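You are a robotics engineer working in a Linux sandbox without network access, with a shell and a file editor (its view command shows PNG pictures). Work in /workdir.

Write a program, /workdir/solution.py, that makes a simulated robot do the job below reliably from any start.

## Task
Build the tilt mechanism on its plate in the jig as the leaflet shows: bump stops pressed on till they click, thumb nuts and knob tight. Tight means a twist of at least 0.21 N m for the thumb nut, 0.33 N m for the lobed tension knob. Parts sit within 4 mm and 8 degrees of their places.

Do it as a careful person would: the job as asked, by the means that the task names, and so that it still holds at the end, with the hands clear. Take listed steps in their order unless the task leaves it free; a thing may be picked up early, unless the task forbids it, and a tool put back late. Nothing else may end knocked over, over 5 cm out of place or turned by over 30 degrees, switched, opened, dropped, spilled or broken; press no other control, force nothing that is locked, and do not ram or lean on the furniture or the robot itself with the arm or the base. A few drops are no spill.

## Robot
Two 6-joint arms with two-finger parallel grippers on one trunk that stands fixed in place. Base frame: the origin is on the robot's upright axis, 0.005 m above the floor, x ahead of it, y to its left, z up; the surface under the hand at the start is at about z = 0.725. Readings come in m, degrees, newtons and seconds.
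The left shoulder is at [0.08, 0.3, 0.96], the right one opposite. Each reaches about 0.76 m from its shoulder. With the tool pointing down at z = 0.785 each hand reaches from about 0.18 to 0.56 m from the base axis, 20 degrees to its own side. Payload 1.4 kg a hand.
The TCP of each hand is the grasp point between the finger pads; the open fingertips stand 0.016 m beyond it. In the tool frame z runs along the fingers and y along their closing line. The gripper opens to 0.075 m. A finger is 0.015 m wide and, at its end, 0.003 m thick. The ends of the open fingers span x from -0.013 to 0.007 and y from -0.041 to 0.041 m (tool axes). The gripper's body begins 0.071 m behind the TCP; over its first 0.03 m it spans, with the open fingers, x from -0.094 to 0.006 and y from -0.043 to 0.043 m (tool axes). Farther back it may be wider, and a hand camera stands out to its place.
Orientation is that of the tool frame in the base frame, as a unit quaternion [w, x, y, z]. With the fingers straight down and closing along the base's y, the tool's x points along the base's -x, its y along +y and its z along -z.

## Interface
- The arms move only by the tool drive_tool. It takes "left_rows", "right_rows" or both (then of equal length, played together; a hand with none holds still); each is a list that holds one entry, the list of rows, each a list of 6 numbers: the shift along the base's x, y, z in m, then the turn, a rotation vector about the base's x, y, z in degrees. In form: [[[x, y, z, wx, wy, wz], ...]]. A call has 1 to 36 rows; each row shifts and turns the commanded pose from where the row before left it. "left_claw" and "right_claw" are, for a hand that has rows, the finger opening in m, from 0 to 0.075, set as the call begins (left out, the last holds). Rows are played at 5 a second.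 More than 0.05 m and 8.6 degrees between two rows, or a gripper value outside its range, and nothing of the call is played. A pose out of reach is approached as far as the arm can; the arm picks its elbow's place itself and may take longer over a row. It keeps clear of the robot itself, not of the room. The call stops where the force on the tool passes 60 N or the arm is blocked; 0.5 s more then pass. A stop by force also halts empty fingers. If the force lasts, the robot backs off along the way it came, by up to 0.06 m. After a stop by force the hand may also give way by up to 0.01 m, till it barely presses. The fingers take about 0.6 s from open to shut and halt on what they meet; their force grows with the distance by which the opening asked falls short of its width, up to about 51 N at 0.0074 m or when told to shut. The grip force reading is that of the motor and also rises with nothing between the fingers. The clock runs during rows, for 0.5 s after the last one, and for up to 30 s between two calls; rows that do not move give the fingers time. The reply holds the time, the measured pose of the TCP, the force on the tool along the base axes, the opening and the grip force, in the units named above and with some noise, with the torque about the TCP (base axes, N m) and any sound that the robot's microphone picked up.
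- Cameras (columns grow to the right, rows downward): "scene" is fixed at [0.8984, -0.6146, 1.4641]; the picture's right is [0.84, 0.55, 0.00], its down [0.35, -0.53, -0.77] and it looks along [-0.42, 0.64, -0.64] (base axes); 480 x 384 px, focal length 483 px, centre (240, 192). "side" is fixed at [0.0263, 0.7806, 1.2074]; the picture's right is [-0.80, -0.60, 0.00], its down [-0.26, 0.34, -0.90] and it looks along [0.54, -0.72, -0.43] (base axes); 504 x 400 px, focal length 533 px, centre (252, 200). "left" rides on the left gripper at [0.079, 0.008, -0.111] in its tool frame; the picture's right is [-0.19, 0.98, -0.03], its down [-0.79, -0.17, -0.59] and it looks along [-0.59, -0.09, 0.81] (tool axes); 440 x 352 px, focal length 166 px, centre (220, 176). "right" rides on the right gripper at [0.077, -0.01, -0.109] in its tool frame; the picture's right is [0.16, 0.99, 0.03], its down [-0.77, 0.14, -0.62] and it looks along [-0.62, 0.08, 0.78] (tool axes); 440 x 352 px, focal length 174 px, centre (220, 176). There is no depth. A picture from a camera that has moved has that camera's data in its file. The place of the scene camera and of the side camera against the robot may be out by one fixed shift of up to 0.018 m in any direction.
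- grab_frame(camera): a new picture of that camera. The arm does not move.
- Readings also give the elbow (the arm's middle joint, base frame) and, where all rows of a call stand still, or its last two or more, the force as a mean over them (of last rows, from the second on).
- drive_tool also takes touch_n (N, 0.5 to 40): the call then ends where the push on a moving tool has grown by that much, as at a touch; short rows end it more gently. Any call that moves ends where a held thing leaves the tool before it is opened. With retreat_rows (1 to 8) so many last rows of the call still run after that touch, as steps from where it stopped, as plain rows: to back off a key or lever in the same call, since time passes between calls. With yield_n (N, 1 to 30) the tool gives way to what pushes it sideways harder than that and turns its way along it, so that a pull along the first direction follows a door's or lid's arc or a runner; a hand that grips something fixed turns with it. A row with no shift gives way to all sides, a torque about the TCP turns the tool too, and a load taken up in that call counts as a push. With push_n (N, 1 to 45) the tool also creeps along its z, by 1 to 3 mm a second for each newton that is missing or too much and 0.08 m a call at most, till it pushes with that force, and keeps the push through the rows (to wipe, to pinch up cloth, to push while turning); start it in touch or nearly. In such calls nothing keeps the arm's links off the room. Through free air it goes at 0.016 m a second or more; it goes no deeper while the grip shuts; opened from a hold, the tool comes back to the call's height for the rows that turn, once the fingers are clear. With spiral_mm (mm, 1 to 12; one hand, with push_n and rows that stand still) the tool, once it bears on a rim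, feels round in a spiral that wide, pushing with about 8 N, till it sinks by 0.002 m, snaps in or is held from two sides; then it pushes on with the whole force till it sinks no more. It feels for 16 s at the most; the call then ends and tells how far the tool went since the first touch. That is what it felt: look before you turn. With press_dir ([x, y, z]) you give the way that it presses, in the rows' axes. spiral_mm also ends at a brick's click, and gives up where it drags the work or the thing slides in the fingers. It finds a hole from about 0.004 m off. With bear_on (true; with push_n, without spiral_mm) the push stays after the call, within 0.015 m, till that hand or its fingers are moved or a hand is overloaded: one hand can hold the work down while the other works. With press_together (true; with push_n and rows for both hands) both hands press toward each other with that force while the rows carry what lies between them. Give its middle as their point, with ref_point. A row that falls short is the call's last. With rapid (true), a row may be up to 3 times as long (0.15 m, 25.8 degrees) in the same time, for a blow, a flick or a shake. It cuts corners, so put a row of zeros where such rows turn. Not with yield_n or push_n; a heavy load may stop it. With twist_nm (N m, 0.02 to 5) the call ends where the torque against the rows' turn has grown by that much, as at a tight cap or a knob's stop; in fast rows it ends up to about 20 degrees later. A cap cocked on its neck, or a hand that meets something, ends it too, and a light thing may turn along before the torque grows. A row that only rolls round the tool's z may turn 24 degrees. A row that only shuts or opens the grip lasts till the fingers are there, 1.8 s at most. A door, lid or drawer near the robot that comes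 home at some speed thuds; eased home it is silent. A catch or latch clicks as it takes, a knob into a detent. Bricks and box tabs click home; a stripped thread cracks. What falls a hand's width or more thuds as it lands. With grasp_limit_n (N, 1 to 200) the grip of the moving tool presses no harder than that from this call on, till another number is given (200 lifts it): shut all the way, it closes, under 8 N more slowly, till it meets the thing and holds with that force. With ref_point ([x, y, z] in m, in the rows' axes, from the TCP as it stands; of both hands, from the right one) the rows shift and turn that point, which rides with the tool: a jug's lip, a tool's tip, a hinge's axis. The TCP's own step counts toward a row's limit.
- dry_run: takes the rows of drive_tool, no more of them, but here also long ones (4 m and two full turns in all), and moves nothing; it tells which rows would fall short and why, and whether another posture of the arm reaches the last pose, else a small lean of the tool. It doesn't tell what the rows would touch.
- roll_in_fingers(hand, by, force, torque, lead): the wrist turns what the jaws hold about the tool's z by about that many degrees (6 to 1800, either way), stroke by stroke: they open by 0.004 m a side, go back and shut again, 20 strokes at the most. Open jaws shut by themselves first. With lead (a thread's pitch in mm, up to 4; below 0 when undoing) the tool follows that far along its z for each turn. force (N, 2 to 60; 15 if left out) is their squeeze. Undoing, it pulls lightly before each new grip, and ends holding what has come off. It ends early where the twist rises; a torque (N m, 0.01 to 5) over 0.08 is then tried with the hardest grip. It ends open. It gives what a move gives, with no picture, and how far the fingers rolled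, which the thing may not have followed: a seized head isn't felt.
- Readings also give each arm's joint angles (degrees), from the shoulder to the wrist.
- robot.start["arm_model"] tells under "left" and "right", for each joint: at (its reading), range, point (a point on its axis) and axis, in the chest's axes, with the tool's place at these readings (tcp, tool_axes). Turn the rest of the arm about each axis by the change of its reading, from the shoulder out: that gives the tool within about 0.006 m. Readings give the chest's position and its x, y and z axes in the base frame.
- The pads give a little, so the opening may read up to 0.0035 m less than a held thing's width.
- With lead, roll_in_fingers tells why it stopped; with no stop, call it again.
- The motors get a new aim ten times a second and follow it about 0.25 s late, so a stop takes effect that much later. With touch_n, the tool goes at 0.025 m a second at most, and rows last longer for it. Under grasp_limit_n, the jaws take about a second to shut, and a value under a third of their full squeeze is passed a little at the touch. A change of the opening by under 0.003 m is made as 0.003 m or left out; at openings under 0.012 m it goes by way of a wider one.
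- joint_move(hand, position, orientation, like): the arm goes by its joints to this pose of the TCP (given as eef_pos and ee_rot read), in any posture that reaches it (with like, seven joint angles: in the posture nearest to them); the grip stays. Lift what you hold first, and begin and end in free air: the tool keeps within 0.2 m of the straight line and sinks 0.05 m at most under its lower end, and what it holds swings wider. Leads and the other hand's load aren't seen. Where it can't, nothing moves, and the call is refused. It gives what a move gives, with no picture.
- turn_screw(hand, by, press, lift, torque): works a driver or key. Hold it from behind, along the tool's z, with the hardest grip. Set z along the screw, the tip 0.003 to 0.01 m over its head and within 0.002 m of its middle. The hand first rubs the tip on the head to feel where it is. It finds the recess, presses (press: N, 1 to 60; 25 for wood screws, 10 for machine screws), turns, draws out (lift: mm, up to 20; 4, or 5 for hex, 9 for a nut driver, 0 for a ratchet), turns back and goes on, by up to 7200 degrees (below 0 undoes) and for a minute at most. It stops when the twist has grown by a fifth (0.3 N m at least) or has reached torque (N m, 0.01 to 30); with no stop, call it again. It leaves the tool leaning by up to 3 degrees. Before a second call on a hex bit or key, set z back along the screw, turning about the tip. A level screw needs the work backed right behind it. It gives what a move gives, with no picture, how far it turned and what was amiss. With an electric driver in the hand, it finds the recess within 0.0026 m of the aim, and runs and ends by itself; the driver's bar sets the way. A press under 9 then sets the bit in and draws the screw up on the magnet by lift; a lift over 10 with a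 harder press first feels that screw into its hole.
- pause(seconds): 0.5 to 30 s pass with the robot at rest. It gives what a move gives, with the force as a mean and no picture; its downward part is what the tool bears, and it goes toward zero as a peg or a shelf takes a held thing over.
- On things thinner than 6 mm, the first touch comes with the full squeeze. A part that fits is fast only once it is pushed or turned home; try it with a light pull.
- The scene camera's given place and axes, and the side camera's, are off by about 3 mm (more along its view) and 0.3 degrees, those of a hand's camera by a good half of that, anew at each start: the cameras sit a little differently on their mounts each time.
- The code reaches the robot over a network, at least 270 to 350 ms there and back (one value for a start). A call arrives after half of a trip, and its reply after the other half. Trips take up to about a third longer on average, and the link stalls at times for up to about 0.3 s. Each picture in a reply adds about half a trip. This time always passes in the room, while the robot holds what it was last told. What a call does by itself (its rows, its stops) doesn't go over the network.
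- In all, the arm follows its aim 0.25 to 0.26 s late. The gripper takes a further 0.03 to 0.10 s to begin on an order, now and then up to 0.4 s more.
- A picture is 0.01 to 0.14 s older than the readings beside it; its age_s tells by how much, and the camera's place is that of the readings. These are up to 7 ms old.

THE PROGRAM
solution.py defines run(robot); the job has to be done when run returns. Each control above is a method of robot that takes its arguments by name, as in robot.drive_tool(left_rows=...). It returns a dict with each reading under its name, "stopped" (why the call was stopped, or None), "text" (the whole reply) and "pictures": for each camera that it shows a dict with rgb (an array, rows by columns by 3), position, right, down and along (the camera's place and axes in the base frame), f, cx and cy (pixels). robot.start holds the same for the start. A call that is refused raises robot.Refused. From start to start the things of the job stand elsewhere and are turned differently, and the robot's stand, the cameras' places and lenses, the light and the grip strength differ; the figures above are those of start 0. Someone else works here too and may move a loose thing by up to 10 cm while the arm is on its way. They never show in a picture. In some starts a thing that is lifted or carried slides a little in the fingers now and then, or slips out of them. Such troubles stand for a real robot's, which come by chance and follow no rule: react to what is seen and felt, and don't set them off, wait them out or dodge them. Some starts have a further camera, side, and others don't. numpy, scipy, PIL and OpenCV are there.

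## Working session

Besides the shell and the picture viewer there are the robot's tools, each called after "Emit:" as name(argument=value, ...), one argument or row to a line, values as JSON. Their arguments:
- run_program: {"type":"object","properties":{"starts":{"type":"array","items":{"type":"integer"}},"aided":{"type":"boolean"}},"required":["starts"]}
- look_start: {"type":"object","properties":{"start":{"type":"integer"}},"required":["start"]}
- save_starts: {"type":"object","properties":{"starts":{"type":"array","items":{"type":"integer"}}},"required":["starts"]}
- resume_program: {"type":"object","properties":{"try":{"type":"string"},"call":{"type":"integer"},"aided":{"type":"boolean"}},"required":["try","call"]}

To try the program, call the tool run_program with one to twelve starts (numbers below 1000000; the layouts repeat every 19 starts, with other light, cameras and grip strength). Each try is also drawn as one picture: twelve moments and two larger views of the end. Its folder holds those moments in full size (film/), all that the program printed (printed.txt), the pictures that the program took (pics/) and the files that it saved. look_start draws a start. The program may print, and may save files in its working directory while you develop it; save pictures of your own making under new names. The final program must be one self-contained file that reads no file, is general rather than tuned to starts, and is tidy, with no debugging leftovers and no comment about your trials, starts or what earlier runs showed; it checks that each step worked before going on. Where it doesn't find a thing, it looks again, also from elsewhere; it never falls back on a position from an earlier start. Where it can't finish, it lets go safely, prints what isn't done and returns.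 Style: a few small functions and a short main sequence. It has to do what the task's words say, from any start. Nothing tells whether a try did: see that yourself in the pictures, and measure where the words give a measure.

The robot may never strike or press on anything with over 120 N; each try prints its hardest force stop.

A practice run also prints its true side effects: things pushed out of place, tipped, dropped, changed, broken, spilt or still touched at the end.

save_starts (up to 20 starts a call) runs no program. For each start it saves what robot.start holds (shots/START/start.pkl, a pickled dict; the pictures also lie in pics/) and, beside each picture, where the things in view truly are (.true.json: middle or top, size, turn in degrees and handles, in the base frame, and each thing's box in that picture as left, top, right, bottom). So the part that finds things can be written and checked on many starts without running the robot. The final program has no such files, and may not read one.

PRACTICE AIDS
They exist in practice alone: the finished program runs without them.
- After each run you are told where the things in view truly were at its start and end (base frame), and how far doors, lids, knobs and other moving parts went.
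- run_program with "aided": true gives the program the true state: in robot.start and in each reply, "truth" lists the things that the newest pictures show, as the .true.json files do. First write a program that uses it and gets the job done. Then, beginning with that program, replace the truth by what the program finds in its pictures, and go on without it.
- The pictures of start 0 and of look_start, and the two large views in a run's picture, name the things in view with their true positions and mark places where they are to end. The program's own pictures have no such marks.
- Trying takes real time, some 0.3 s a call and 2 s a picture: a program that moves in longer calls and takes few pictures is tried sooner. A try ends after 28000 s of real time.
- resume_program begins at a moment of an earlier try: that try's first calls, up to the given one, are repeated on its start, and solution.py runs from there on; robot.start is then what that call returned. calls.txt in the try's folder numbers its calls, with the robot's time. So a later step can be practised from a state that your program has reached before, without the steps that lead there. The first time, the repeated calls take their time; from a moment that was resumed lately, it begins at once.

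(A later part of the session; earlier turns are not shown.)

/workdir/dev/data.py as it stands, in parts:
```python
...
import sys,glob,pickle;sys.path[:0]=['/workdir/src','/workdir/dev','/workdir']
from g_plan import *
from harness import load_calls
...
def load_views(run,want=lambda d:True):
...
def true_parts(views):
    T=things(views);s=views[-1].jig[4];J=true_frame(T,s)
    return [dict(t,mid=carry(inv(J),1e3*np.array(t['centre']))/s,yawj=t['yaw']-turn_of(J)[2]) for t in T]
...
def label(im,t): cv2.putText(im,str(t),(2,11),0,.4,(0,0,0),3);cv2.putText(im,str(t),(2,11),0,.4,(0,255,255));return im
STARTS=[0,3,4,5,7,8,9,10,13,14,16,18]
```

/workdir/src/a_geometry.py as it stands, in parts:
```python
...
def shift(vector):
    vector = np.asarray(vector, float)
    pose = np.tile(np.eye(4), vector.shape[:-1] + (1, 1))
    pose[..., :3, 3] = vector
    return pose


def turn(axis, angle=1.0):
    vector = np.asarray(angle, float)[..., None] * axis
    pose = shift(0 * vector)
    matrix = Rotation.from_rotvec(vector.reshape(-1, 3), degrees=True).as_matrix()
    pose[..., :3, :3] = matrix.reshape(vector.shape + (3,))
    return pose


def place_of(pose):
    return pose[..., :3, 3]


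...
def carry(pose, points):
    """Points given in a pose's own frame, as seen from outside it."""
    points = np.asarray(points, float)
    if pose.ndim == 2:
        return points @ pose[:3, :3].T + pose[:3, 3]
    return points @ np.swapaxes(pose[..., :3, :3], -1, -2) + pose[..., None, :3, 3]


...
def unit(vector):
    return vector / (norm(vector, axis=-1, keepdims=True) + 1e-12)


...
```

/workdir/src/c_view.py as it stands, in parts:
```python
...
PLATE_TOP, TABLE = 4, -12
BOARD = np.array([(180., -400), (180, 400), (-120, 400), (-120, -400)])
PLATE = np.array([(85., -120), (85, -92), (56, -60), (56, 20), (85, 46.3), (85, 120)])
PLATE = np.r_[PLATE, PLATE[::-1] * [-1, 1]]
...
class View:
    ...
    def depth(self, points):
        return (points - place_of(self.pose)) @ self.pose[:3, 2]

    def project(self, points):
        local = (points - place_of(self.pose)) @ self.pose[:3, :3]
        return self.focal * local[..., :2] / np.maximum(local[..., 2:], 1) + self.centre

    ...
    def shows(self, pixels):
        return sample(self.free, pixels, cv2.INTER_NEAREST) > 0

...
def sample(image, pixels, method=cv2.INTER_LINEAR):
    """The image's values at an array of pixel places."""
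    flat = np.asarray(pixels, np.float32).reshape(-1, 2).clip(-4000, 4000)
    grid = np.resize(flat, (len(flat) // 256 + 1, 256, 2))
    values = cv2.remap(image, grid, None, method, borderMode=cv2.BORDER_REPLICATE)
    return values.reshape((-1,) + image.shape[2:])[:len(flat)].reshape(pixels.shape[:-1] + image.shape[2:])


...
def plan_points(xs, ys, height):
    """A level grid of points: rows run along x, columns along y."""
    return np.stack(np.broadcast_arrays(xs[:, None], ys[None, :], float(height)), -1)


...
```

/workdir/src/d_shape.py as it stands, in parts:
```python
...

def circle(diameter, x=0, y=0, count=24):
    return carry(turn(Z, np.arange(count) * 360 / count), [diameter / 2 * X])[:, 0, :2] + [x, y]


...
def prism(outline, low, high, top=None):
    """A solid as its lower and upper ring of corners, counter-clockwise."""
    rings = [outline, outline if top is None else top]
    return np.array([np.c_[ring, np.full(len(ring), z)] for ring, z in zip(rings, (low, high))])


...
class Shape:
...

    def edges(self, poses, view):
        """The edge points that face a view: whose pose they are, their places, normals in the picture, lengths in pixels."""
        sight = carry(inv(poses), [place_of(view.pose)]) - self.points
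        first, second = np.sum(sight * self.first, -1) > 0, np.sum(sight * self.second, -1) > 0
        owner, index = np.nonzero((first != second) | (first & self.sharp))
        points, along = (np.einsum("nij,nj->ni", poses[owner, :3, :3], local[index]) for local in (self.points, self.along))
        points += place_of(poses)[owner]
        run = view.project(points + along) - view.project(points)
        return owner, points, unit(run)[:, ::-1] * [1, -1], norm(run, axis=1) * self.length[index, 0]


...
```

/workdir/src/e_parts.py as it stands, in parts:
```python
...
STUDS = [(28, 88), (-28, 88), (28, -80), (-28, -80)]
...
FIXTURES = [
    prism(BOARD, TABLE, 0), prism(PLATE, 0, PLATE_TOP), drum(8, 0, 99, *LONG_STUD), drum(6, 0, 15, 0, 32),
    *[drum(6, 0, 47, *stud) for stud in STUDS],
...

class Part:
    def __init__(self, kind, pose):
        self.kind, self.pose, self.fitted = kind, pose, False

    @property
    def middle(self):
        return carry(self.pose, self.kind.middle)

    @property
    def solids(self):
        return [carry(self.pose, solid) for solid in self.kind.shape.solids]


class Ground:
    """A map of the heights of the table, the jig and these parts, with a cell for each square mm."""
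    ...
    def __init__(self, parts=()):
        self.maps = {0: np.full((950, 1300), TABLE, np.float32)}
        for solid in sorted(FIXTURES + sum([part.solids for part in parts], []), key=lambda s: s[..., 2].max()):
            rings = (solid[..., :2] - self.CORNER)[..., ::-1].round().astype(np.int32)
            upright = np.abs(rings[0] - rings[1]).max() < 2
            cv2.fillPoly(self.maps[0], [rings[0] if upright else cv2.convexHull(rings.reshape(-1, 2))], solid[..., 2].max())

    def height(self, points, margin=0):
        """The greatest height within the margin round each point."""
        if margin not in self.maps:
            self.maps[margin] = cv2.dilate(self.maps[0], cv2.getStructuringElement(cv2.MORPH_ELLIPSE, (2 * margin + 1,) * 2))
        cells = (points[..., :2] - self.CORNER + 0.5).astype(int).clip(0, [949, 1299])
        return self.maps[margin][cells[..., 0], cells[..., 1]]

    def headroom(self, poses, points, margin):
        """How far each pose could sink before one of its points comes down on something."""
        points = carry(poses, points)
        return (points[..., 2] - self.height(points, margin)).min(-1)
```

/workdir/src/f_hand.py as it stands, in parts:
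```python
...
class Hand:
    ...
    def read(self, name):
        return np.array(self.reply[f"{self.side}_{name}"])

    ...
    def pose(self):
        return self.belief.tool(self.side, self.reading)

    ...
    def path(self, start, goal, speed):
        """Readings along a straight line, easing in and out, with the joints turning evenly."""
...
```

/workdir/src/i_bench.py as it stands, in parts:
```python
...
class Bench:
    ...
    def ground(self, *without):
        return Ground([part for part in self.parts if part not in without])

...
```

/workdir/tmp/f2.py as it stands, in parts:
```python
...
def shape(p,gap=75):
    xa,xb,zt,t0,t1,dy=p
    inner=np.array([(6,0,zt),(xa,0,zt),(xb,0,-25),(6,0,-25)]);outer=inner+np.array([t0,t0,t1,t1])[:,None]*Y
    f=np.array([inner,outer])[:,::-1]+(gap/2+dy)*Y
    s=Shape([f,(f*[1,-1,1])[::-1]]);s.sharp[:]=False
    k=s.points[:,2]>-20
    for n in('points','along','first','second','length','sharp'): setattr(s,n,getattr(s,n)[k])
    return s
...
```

```bash
cd /workdir && python - <<'E'
s=open('src/d_shape.py').read()
old=s[s.index("def circle("):s.index("    def edges(self")]
new='''def circle(count=24):
    return carry(turn(Z, np.arange(count) * 360 / count), [X / 2])[:, 0, :2]


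def loft(outline, *levels):
    """A solid as a stack of counter-clockwise rings: the outline at each scale and height."""
    return np.array([np.c_[scale * np.array(outline), np.full(len(outline), z)] for scale, z in levels])


def drum(diameter, low, high, x=0, y=0):
    return loft(circle(12 if diameter < 10 else 24), (diameter, low), (diameter, high)) + [x, y, 0]


def block(xs, ys, zs):
    return loft([(xs[0], ys[0]), (xs[1], ys[0]), (xs[1], ys[1]), (xs[0], ys[1])], (1, zs[0]), (1, zs[1]))


def rod(*levels):
    return carry(turn(Y, 90), loft(circle(), *levels))


def edges_of(solid, hole):
    """Rows of a point on an edge, its direction, the normals of its two faces, its length and whether it is sharp."""
    runs = np.roll(solid, -1, 1) - solid
    up = unit(np.cross(solid[0], runs[0]).sum(0)) + 0 * solid[:1]
    sides = unit(np.cross(runs[:-1], np.diff(solid, axis=0)))
    faces = np.r_[-up, up] if hole else np.r_[-up, sides, up]
    edges = [(solid, runs, faces, faces)] if hole else [
        (solid, runs, faces[1:], faces[:-1]), (solid[:-1], np.diff(solid, axis=0), np.roll(sides, 1, 1), sides)]
    rows = []
    for start, run, first, second in np.concatenate([np.stack(edge, -2).reshape(-1, 4, 3) for edge in edges]):
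        count = int(norm(run) / min(3.5 + norm(run) / 25, 10)) + 1
        if hole or np.cross(first, second) @ run > 1e-6:
            rows += [np.r_[start + (k + 0.5) / count * run, unit(run), first, second, norm(run) / count,
                           hole or first @ second < 0.6] for k in range(count)]
    return rows


class Shape:
    """Solids and the holes through them."""

    def __init__(self, solids, holes=()):
        self.solids, self.corners = solids, np.concatenate([solid.reshape(-1, 3) for solid in solids])
        rows = np.array(sum([edges_of(s, False) for s in solids] + [edges_of(h, True) for h in holes], []))
        self.points, self.along, self.first, self.second = np.split(rows[:, :12], 4, axis=1)
        self.length, self.sharp = rows[:, 12], rows[:, 13] > 0

'''
s=s.replace(old,new).replace("self.length[index, 0]","self.length[index]")
open('src/d_shape.py','w').write(s)

s=open('src/e_parts.py').read()
s=s.replace("prism(BOARD, TABLE, 0), prism(PLATE, 0, PLATE_TOP)","loft(BOARD, (1, TABLE), (1, 0)), loft(PLATE, (1, 0), (1, PLATE_TOP))")
s=s.replace('''            upright = np.abs(rings[0] - rings[1]).max() < 2
''','''            upright = np.ptp(rings, axis=0).max() < 1
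''')
old=s[s.index("SPINS ="):s.index("class Part:")]
new='''def spins(count, span=360):
    return turn(Z, np.arange(count) * span / count)


SPINS, HALF_TURNS, ON_SIDE, ON_HEAD = spins(24), spins(2), turn(Y, 90), turn(Y, 180)
# Colours against the table's: the least and most of ln(red / green), ln(green / blue) and ln(brightness).
RED = [(0.5, 0.1, -1.5), (1.5, 3, 0.3)]
BRASS = [(0.1, 0.45, -2), (0.55, 3, 0.6)]
BLUE = [(-1.5, -1, -1.8), (0.05, -0.15, 0)]
WHITE = [(-0.05, -0.07, -0.55), (0.11, 0.15, 0.7)]
BLACK = [(-0.15, -0.15, -2.5), (0.2, 0.25, -0.75)]
SLATE = [(-0.12, -0.16, -1.2), (0.04, 0.02, -0.2)]
MIRROR = [(-0.06, -0.08, -1.2), (0.28, 0.45, 0.15)]


class Kind:
    """A kind of part, standing upright on its origin.

    Each grip is a closing line (None: any line across z), the point for the pads' middle and the width there.
    Its twins are the poses in which it works the same, its rests those in which it can lie on level ground.
    """

    def __init__(self, name, count, colour, shape, grips, twins, rests):
        self.name, self.count, self.colour, self.shape, self.grips = name, count, np.array(colour), shape, grips
        self.twins, self.round = twins, len(twins) >= len(SPINS)
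        self.middle = (shape.corners.min(0) + shape.corners.max(0)) / 2
        self.rests = self.set_down(np.concatenate(rests))

    def set_down(self, poses):
        """These poses, shifted so that the part's middle is over the origin and its lowest point at zero height."""
        poses = shift(-carry(poses, [self.middle])[:, 0]) @ poses
        return shift(-carry(poses, self.shape.corners)[..., 2].min(1)[:, None] * Z) @ poses


def tube(name, count, colour, width, height, bore, grip_height):
    """A round part that works either way up."""
    return Kind(name, count, colour, Shape([drum(width, 0, height)], [drum(bore, 0, height)]),
                [(None, grip_height * Z, width), (Z, height / 2 * Z, height)],
                np.r_[SPINS, SPINS @ shift(height * Z) @ ON_HEAD], [SPINS[:1], spins(12, 180) @ ON_SIDE])


SADDLE = [(-12, 0), (12, 0), (12, 22), (7.3, 22), (5.3, 19), (5.3, 11), (-5.3, 11), (-5.3, 19), (-7.3, 22), (-12, 22)]
LOBES = circle(36) * (45.5 + 3.2 * np.cos(np.arange(36) * np.pi / 3))[:, None]

STOP = Kind("bump stop", 2, RED, Shape([loft(circle(), (16, 0), (16, 18), (11, 21))], [drum(6.5, 0, 1)[:1].repeat(2, 0)]),
            [(None, 12 * Z, 16), (Z, 10.5 * Z, 21)], SPINS, [[np.eye(4), ON_HEAD], SPINS @ ON_SIDE])
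BUSH = Kind("saddle bush", 2, WHITE, Shape([carry(turn(Z, 90) @ turn(X, 90), loft(SADDLE, (1, -6), (1, 6)))]),
            [(Y, 15 * Z, 24), (X, 15 * Z, 12), (Z, 11 * Z, 22)], HALF_TURNS,
            [spins(12, 180), spins(12, 180) @ ON_HEAD, SPINS @ ON_SIDE, SPINS @ turn(X, 90)])
PIN = Kind("pivot pin", 1, MIRROR,
           Shape([rod((14, -42.5), (14, -38.5), (10, -38.5), (10, 38.5), (14, 38.5), (14, 42.5))]),
           [(Y, 1 * Z, 10)], HALF_TURNS, [spins(36, 180)])
SMALL_SPRING = tube("small spring", 1, BRASS, 13, 15, 8, 11)
LEVER = Kind("height lever rod", 1, MIRROR,
             Shape([rod((8, -45), (8, -39), (13, -39), (13, -35), (8, -35), (8, -24.5), (13, -24.5), (13, -20.5), (8, -20.5), (8, 110)),
                    block((-7, 7), (-34, -4), (-1.5, 1.5)), block((110, 142), (-11, 11), (-4, 4))]),
             [(Y, np.array([40, 0, 1.]), 8)], SPINS[:1], [spins(144)])
SLEEVE = tube("spacer sleeve", 4, MIRROR, 14, 30, 7, 18)
COVER = Kind("mechanism cover", 1, SLATE,
             Shape([block((-42.5, 42.5), (-100, 100), (0, 4)), drum(40, 4, 30, 0, 23)],
                   [drum(7.5, 0, 4, x, y - 4) for x, y in STUDS] + [drum(9.5, 0, 4, 0, -36), drum(30, 4, 30, 0, 23)]),
             [(None, np.array([0, 23, 17.]), 40)], SPINS[:1], [spins(144)])
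NUT = tube("thumb nut", 4, BRASS, 22, 13, 6.5, 9)
TENSION_SPRING = tube("tension spring", 1, BLUE, 23, 40, 14, 24)
DISC = tube("thrust disc", 1, WHITE, 32, 8, 9, 6)
KNOB = Kind("tension knob", 1, BLACK, Shape([loft(LOBES, (0.5, 0), (0.5, 10), (1, 10), (1, 30), (0.88, 34))]),
            [(turn(Z, angle)[:3, 0], 20 * Z, 44) for angle in (30, 90, 150)], spins(6), [spins(5, 60), spins(5, 60) @ ON_HEAD])
KINDS = [STOP, BUSH, PIN, SMALL_SPRING, LEVER, SLEEVE, COVER, NUT, TENSION_SPRING, DISC, KNOB]
HOMES = {PIN: shift([-39, 296, 19.5]), LEVER: shift([-20, 365, 19.5]), DISC: shift([92, -235, 6])}


'''
s=s.replace(old,new).replace("[drum(6.5, 0, 1)[:1].repeat(2, 0)]","[drum(6.5, 0, 21)[:1]]")
open('src/e_parts.py','w').write(s)
s=open('src/d_shape.py').read()
s=s.replace("faces = np.r_[-up, up] if hole","faces = np.r_[-up, up][:len(solid)] if hole")
open('src/d_shape.py','w').write(s)
E
cat > src/h_find.py <<'E'
from g_plan import *
# ---------------------------------------------------------------- finding parts in the pictures

CELL, TILE = 3, 24


def grain(view):
    """For each pixel the direction of the edge there as a doubled angle, faint ones fading out, and whether it is free."""
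    if not hasattr(view, "grain"):
        smooth = cv2.GaussianBlur(view.rgb, (0, 0), 0.7)
        slope = (cv2.Sobel(smooth, -1, 1, 0) + 1j * cv2.Sobel(smooth, -1, 0, 1)) / 8
        energy = np.sum(np.abs(slope) ** 2, -1)
        doubled = np.sum(slope ** 2, -1) / (energy + 12 + 4 * np.median(energy)) * view.free
        view.grain = np.dstack([127 * doubled.real, 127 * doubled.imag, view.free]).astype(np.int8)
    return view.grain


def edge_scores(shape, poses, shifts, views):
    """How well a shape's edges run along the pictures' edges, from -1 to 1, for each pose with each of its shifts."""
    total, weight = np.zeros((2,) + shifts.shape[:2])
    for view in views:
        owner, points, normals, length = shape.edges(poses, view)
        pixels = view.project(points[:, None] + shifts[owner]).round().astype(int)
        image = grain(view)
        found = image[pixels[..., 1].clip(0, len(image) - 1), pixels[..., 0].clip(0, image.shape[1] - 1)]
        doubled = (normals @ [1, 1j]) ** 2 / 127
        shares = (owner == np.arange(len(poses))[:, None]) * np.minimum(length, 8)
        total += shares @ (found[..., 0] * doubled.real[:, None] + found[..., 1] * doubled.imag[:, None])
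        weight += shares @ found[..., 2]
    return total / (weight + 25)


def score_of(kind, pose, views):
    return edge_scores(kind.shape, pose[None], np.zeros((1, 1, 3)), views)[0, 0]


def best_views(views, point, ground, count=4):
    """The nearest views in which nothing that is known stands before this point."""
    good = []
    for view in views:
        sight = place_of(view.pose) - point
        ray = point + unit(sight) * np.arange(24, 140, 2.)[:, None]
        if view.depth(point) > 40 and view.shows(view.project(point)) and np.all(ray[:, 2] > ground.height(ray)):
            good.append((norm(sight), view))
    return [view for _, view in sorted(good, key=lambda pair: pair[0])[:count]]


class Search:
    """A search for parts over a rectangle of the bench."""

    def __init__(self, views, ground, xs, ys):
        self.views, self.cells = views, plan_points(np.arange(*xs, CELL), np.arange(*ys, CELL), 0)
        self.cells[..., 2] = ground.floor(self.cells)
        points, self.seen = self.cells + 6 * Z, []
        for view in views:
            shown = np.nonzero(view.shows(view.project(points)) & (view.depth(points) > 40))
            pixels = view.project(points[shown])
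            red, green, blue = np.log(sample(cv2.blur(view.rgb, (3, 3)), pixels).clip(3) / view.white).T
            colours = np.c_[red - green, green - blue, np.log(np.exp([red, green, blue]).mean(0))]
            busy = sample(cv2.blur(norm(grain(view)[..., :2] / np.float32(127), axis=-1), (11, 11)), pixels)
            weights = (200 / norm(points[shown] - place_of(view.pose), axis=-1)) ** 4
            self.seen.append((shown, np.float32(colours), busy, np.float32(weights)))

    def likely(self, kind):
        """The cells near which the pictures have the kind's colour."""
        votes, total = np.zeros((2,) + self.cells.shape[:2])
        for shown, colours, busy, weights in self.seen:
            fits = np.all((colours > kind.colour[0]) & (colours < kind.colour[1]), 1)
            votes[shown] += weights * fits * (busy > 0.2 if kind in (BUSH, SLEEVE, PIN, LEVER) else 1)
            total[shown] += weights
        return cv2.dilate(np.uint8(votes > 0.55 * total + 0.05), np.ones((3, 3))) > 0

    def guesses(self, kind, ground):
        """For each patch of likely cells the best pose to lie in, with its score."""
        cells = self.cells[self.likely(kind) & (ground.height(self.cells) < self.cells[..., 2] + 13)]
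        patches = np.unique(cells[:, :2] // TILE, axis=0, return_inverse=True)[1]
        for patch in np.unique(patches):
            places = cells[patches == patch]
            views = best_views(self.views, places.mean(0) + 10 * Z, ground)
            shifts = np.broadcast_to(places - places.mean(0), (len(kind.rests),) + places.shape)
            scores = edge_scores(kind.shape, shift(places.mean(0)) @ kind.rests, shifts, views)
            rest, place = np.unravel_index(scores.argmax(), scores.shape)
            yield scores.max(), shift(places[place]) @ kind.rests[rest]
E
python - <<'E'
s=open('/workdir/src/e_parts.py').read()
s=s.replace('''    def headroom(''','''    def floor(self, points):
        """The height without what is too narrow to stand on."""
        if "floor" not in self.maps:
            self.maps["floor"] = cv2.morphologyEx(self.maps[0], cv2.MORPH_OPEN, np.ones((25, 25)))
        return self.height(points, "floor")

    def headroom(''')
open('/workdir/src/e_parts.py','w').write(s)
s=open('/workdir/dev/data.py').read()
s=s.replace("from g_plan import *","from h_find import *").replace("STARTS=[",'''def balance(V):
    for side in('left','right'):
        P=plan_points(np.arange(-230,-150,10.),np.arange(-400,400,10.),TABLE).reshape(-1,3)
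        w=np.median(np.concatenate([sample(v.rgb,v.project(P))[v.shows(v.project(P))&(v.depth(P)>30)] for v in V if v.side==side]),0)
        for v in V:
            if v.side==side: v.white=w
    return V
STARTS=[''')
open('/workdir/dev/data.py','w').write(s)
E
cat > tmp/d1.py <<'E'
import sys,time;sys.path[:0]=['/workdir/dev']
from data import *
for k in KINDS: print(k.name,len(k.shape.points),len(k.rests),end='; ')
for i in map(int,sys.argv[1:]):
    V=balance(load_views(f'runs/010_start{i}',lambda d:d['tag']=='survey'));T=true_parts(V);G=Ground();t=time.time()
    S=Search(V,G,(-300,250),(-480,480));print('\nstart',i,'%.1fs'%(time.time()-t))
    for k in KINDS:
        if k in(PIN,LEVER): continue
        t=time.time();g=sorted(S.guesses(k,G),key=lambda g:-g[0]);out=[];kept=[]
        for s,p in g:
            m=carry(p,k.middle)
            if any(norm(m-o)<14 for o in kept): continue
            kept.append(m);d,n=min((norm(m-t['mid']),t['name']) for t in T)
            out.append('%.2f %s'%(s,('*%.0f'%d if n==k.name else n[-6:]) if d<12 else str(m[:2].round())))
            if len(out)>k.count+2: break
        print('%-15s %3d %.1fs'%(k.name,len(g),time.time()-t),' | '.join(out))
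E
python tmp/d1.py 0 9
```

```text
bump stop 252 26; saddle bush 98 72; pivot pin 480 36; small spring 168 13; height lever rod 832 144; spacer sleeve 240 13; mechanism cover 600 144; thumb nut 168 13; tension spring 288 13; thrust disc 192 13; tension knob 540 10; Traceback (most recent call last):
  File "/workdir/tmp/d1.py", line 5, in <module>
    V=balance(load_views(f'runs/010_start{i}',lambda d:d['tag']=='survey'));T=true_parts(V);G=Ground();t=time.time()
                                                                                              ~~~~~~^^
  File "/workdir/src/e_parts.py", line 112, in __init__
    cv2.fillPoly(self.maps[0], [rings[0] if upright else cv2.convexHull(rings.reshape(-1, 2))], solid[..., 2].max())
    ~~~~~~~~~~~~^^^^^^^^^^^^^^^^^^^^^^^^^^^^^^^^^^^^^^^^^^^^^^^^^^^^^^^^^^^^^^^^^^^^^^^^^^^^^^^^^^^^^^^^^^^^^^^^^^^^
cv2.error: OpenCV(4.12.0) :-1: error: (-5:Bad argument) in function 'fillPoly'
> Overload resolution failed:
>  - Scalar value for argument 'color' is not numeric
>  - Scalar value for argument 'color' is not numeric
```

```bash
cd /workdir && ls -la . src dev tmp && wc -l src/*.py
```

```text
.:
total 2532
drwxr-xr-x 10 agent agent    4096 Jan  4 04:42 .
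drwxr-xr-x 22 root  root     4096 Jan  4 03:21 ..
drwxr-xr-x  3 agent agent    4096 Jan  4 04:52 dev
-rw-r--r--  1 agent agent 2533429 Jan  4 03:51 leaflet.png
-rw-r--r--  1 agent agent    1036 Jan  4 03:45 mont.py
drwxr-xr-x  2 agent agent    4096 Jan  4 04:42 old
drwxr-xr-x  2 agent agent    4096 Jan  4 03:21 pics
drwxr-xr-x 34 agent agent    4096 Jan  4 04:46 runs
drwxr-xr-x 21 agent agent    4096 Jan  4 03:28 shots
-rw-r--r--  1 agent agent    1273 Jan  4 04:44 solution.py
drwxr-xr-x  3 agent agent    4096 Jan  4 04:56 src
drwxr-xr-x  3 agent agent    4096 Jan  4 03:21 start0
drwxr-xr-x  3 agent agent    4096 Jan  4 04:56 tmp
-rw-r--r--  1 agent agent     332 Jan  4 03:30 up.py

dev:
total 52
drwxr-xr-x  3 agent agent 4096 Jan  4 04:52 .
drwxr-xr-x 10 agent agent 4096 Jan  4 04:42 ..
drwxr-xr-x  2 agent agent 4096 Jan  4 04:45 __pycache__
-rw-r--r--  1 agent agent 5576 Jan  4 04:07 ba.py
-rw-r--r--  1 agent agent 2785 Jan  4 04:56 data.py
-rw-r--r--  1 agent agent 1786 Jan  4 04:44 dry.py
-rw-r--r--  1 agent agent 1486 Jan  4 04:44 exp.py
-rw-r--r--  1 agent agent 1065 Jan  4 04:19 harness.py
-rw-r--r--  1 agent agent 1774 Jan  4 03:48 kin.py
-rw-r--r--  1 agent agent 1362 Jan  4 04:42 replay.py
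-rw-r--r--  1 agent agent 1842 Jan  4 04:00 rig0.py
-rw-r--r--  1 agent agent 1345 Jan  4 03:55 util.py

src:
total 84
drwxr-xr-x  3 agent agent 4096 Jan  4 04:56 .
drwxr-xr-x 10 agent agent 4096 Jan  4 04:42 ..
drwxr-xr-x  2 agent agent 4096 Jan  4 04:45 __pycache__
-rw-r--r--  1 agent agent 4765 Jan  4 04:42 a_geometry.py
-rw-r--r--  1 agent agent 4633 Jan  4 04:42 b_belief.py
-rw-r--r--  1 agent agent 8309 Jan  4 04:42 c_view.py
-rw-r--r--  1 agent agent 5159 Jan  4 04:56 d_shape.py
-rw-r--r--  1 agent agent 7232 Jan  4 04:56 e_parts.py
-rw-r--r--  1 agent agent 7377 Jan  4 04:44 f_hand.py
-rw-r--r--  1 agent agent 3924 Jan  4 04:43 g_plan.py
-rw-r--r--  1 agent agent 4518 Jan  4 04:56 h_find.py
-rw-r--r--  1 agent agent 4276 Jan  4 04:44 i_bench.py

tmp:
total 114636
drwxr-xr-x  3 agent agent     4096 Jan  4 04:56 .
drwxr-xr-x 10 agent agent     4096 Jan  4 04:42 ..
-rw-r--r--  1 agent agent      200 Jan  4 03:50 H_046_left.npy
-rw-r--r--  1 agent agent      200 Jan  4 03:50 H_048_left.npy
-rw-r--r--  1 agent agent      200 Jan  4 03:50 H_050_left.npy
-rw-r--r--  1 agent agent      200 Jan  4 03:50 H_053_left.npy
-rw-r--r--  1 agent agent      200 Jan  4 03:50 H_055_left.npy
-rw-r--r--  1 agent agent      200 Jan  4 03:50 H_057_left.npy
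-rw-r--r--  1 agent agent      200 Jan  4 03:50 H_060_left.npy
-rw-r--r--  1 agent agent      200 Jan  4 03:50 H_062_left.npy
-rw-r--r--  1 agent agent      200 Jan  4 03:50 H_064_left.npy
-rw-r--r--  1 agent agent      200 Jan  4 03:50 H_071_right.npy
-rw-r--r--  1 agent agent      200 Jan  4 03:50 H_073_right.npy
-rw-r--r--  1 agent agent      200 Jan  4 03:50 H_076_right.npy
-rw-r--r--  1 agent agent      200 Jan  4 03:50 H_078_right.npy
-rw-r--r--  1 agent agent      200 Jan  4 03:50 H_081_right.npy
-rw-r--r--  1 agent agent      200 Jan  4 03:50 H_083_right.npy
-rw-r--r--  1 agent agent  1694887 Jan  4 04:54 a.png
-rw-r--r--  1 agent agent  3622265 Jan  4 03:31 all_scene0.png
-rw-r--r--  1 agent agent  2101512 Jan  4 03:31 all_scene1.png
-rw-r--r--  1 agent agent  3354588 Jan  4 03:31 all_side0.png
-rw-r--r--  1 agent agent  1952270 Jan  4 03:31 all_side1.png
-rw-r--r--  1 agent agent     1682 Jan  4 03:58 arm.py
-rw-r--r--  1 agent agent     2541 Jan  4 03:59 arm2.py
-rw-r--r--  1 agent agent   254757 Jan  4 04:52 b.png
-rw-r--r--  1 agent agent 91553453 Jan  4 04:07 ba.pkl
-rw-r--r--  1 agent agent     1305 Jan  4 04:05 ba2.py
-rw-r--r--  1 agent agent  2208534 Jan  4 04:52 c.png
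-rw-r--r--  1 agent agent      936 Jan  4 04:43 c1.py
-rw-r--r--  1 agent agent     1451 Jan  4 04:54 col.py
-rw-r--r--  1 agent agent      921 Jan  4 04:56 d1.py
drwxr-xr-x  2 agent agent     4096 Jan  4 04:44 dry_start9
-rw-r--r--  1 agent agent     1124 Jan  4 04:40 f1.py
-rw-r--r--  1 agent agent     1832 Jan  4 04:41 f2.py
-rw-r--r--  1 agent agent     1373 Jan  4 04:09 lay.py
-rw-r--r--  1 agent agent      493 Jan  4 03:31 m.py
-rw-r--r--  1 agent agent      195 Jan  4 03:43 m2.py
-rw-r--r--  1 agent agent   150955 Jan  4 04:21 obs.pkl
-rw-r--r--  1 agent agent     1534 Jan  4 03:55 ortho.py
-rw-r--r--  1 agent agent 10253748 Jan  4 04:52 rows.pkl
-rw-r--r--  1 agent agent      498 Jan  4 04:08 s1.py
-rw-r--r--  1 agent agent     1296 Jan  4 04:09 s2.py
-rw-r--r--  1 agent agent     1039 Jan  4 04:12 s3.py
-rw-r--r--  1 agent agent      505 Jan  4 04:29 s4.py
-rw-r--r--  1 agent agent     1006 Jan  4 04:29 s5.py
-rw-r--r--  1 agent agent        0 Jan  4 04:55 shapes_try.py
-rw-r--r--  1 agent agent     2583 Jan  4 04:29 slice.py
-rw-r--r--  1 agent agent     2424 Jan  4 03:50 sr.py
-rw-r--r--  1 agent agent      842 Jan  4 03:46 t.py
-rw-r--r--  1 agent agent      811 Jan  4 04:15 t1.py
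-rw-r--r--  1 agent agent     1996 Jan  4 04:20 t2.py
-rw-r--r--  1 agent agent      487 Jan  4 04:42 t3.py
-rw-r--r--  1 agent agent     2896 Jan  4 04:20 t4.py
-rw-r--r--  1 agent agent      653 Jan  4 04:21 t5.py
-rw-r--r--  1 agent agent      922 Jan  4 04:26 t6.py
-rw-r--r--  1 agent agent    21512 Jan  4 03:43 true.txt
-rw-r--r--  1 agent agent      884 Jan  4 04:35 v1.py
-rw-r--r--  1 agent agent      775 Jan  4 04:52 v2.py
-rw-r--r--  1 agent agent      557 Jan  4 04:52 v3.py
-rw-r--r--  1 agent agent     1148 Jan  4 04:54 v4.py
  127 src/a_geometry.py
  100 src/b_belief.py
  163 src/c_view.py
   96 src/d_shape.py
  130 src/e_parts.py
  143 src/f_hand.py
   84 src/g_plan.py
   83 src/h_find.py
   83 src/i_bench.py
 1009 total
```

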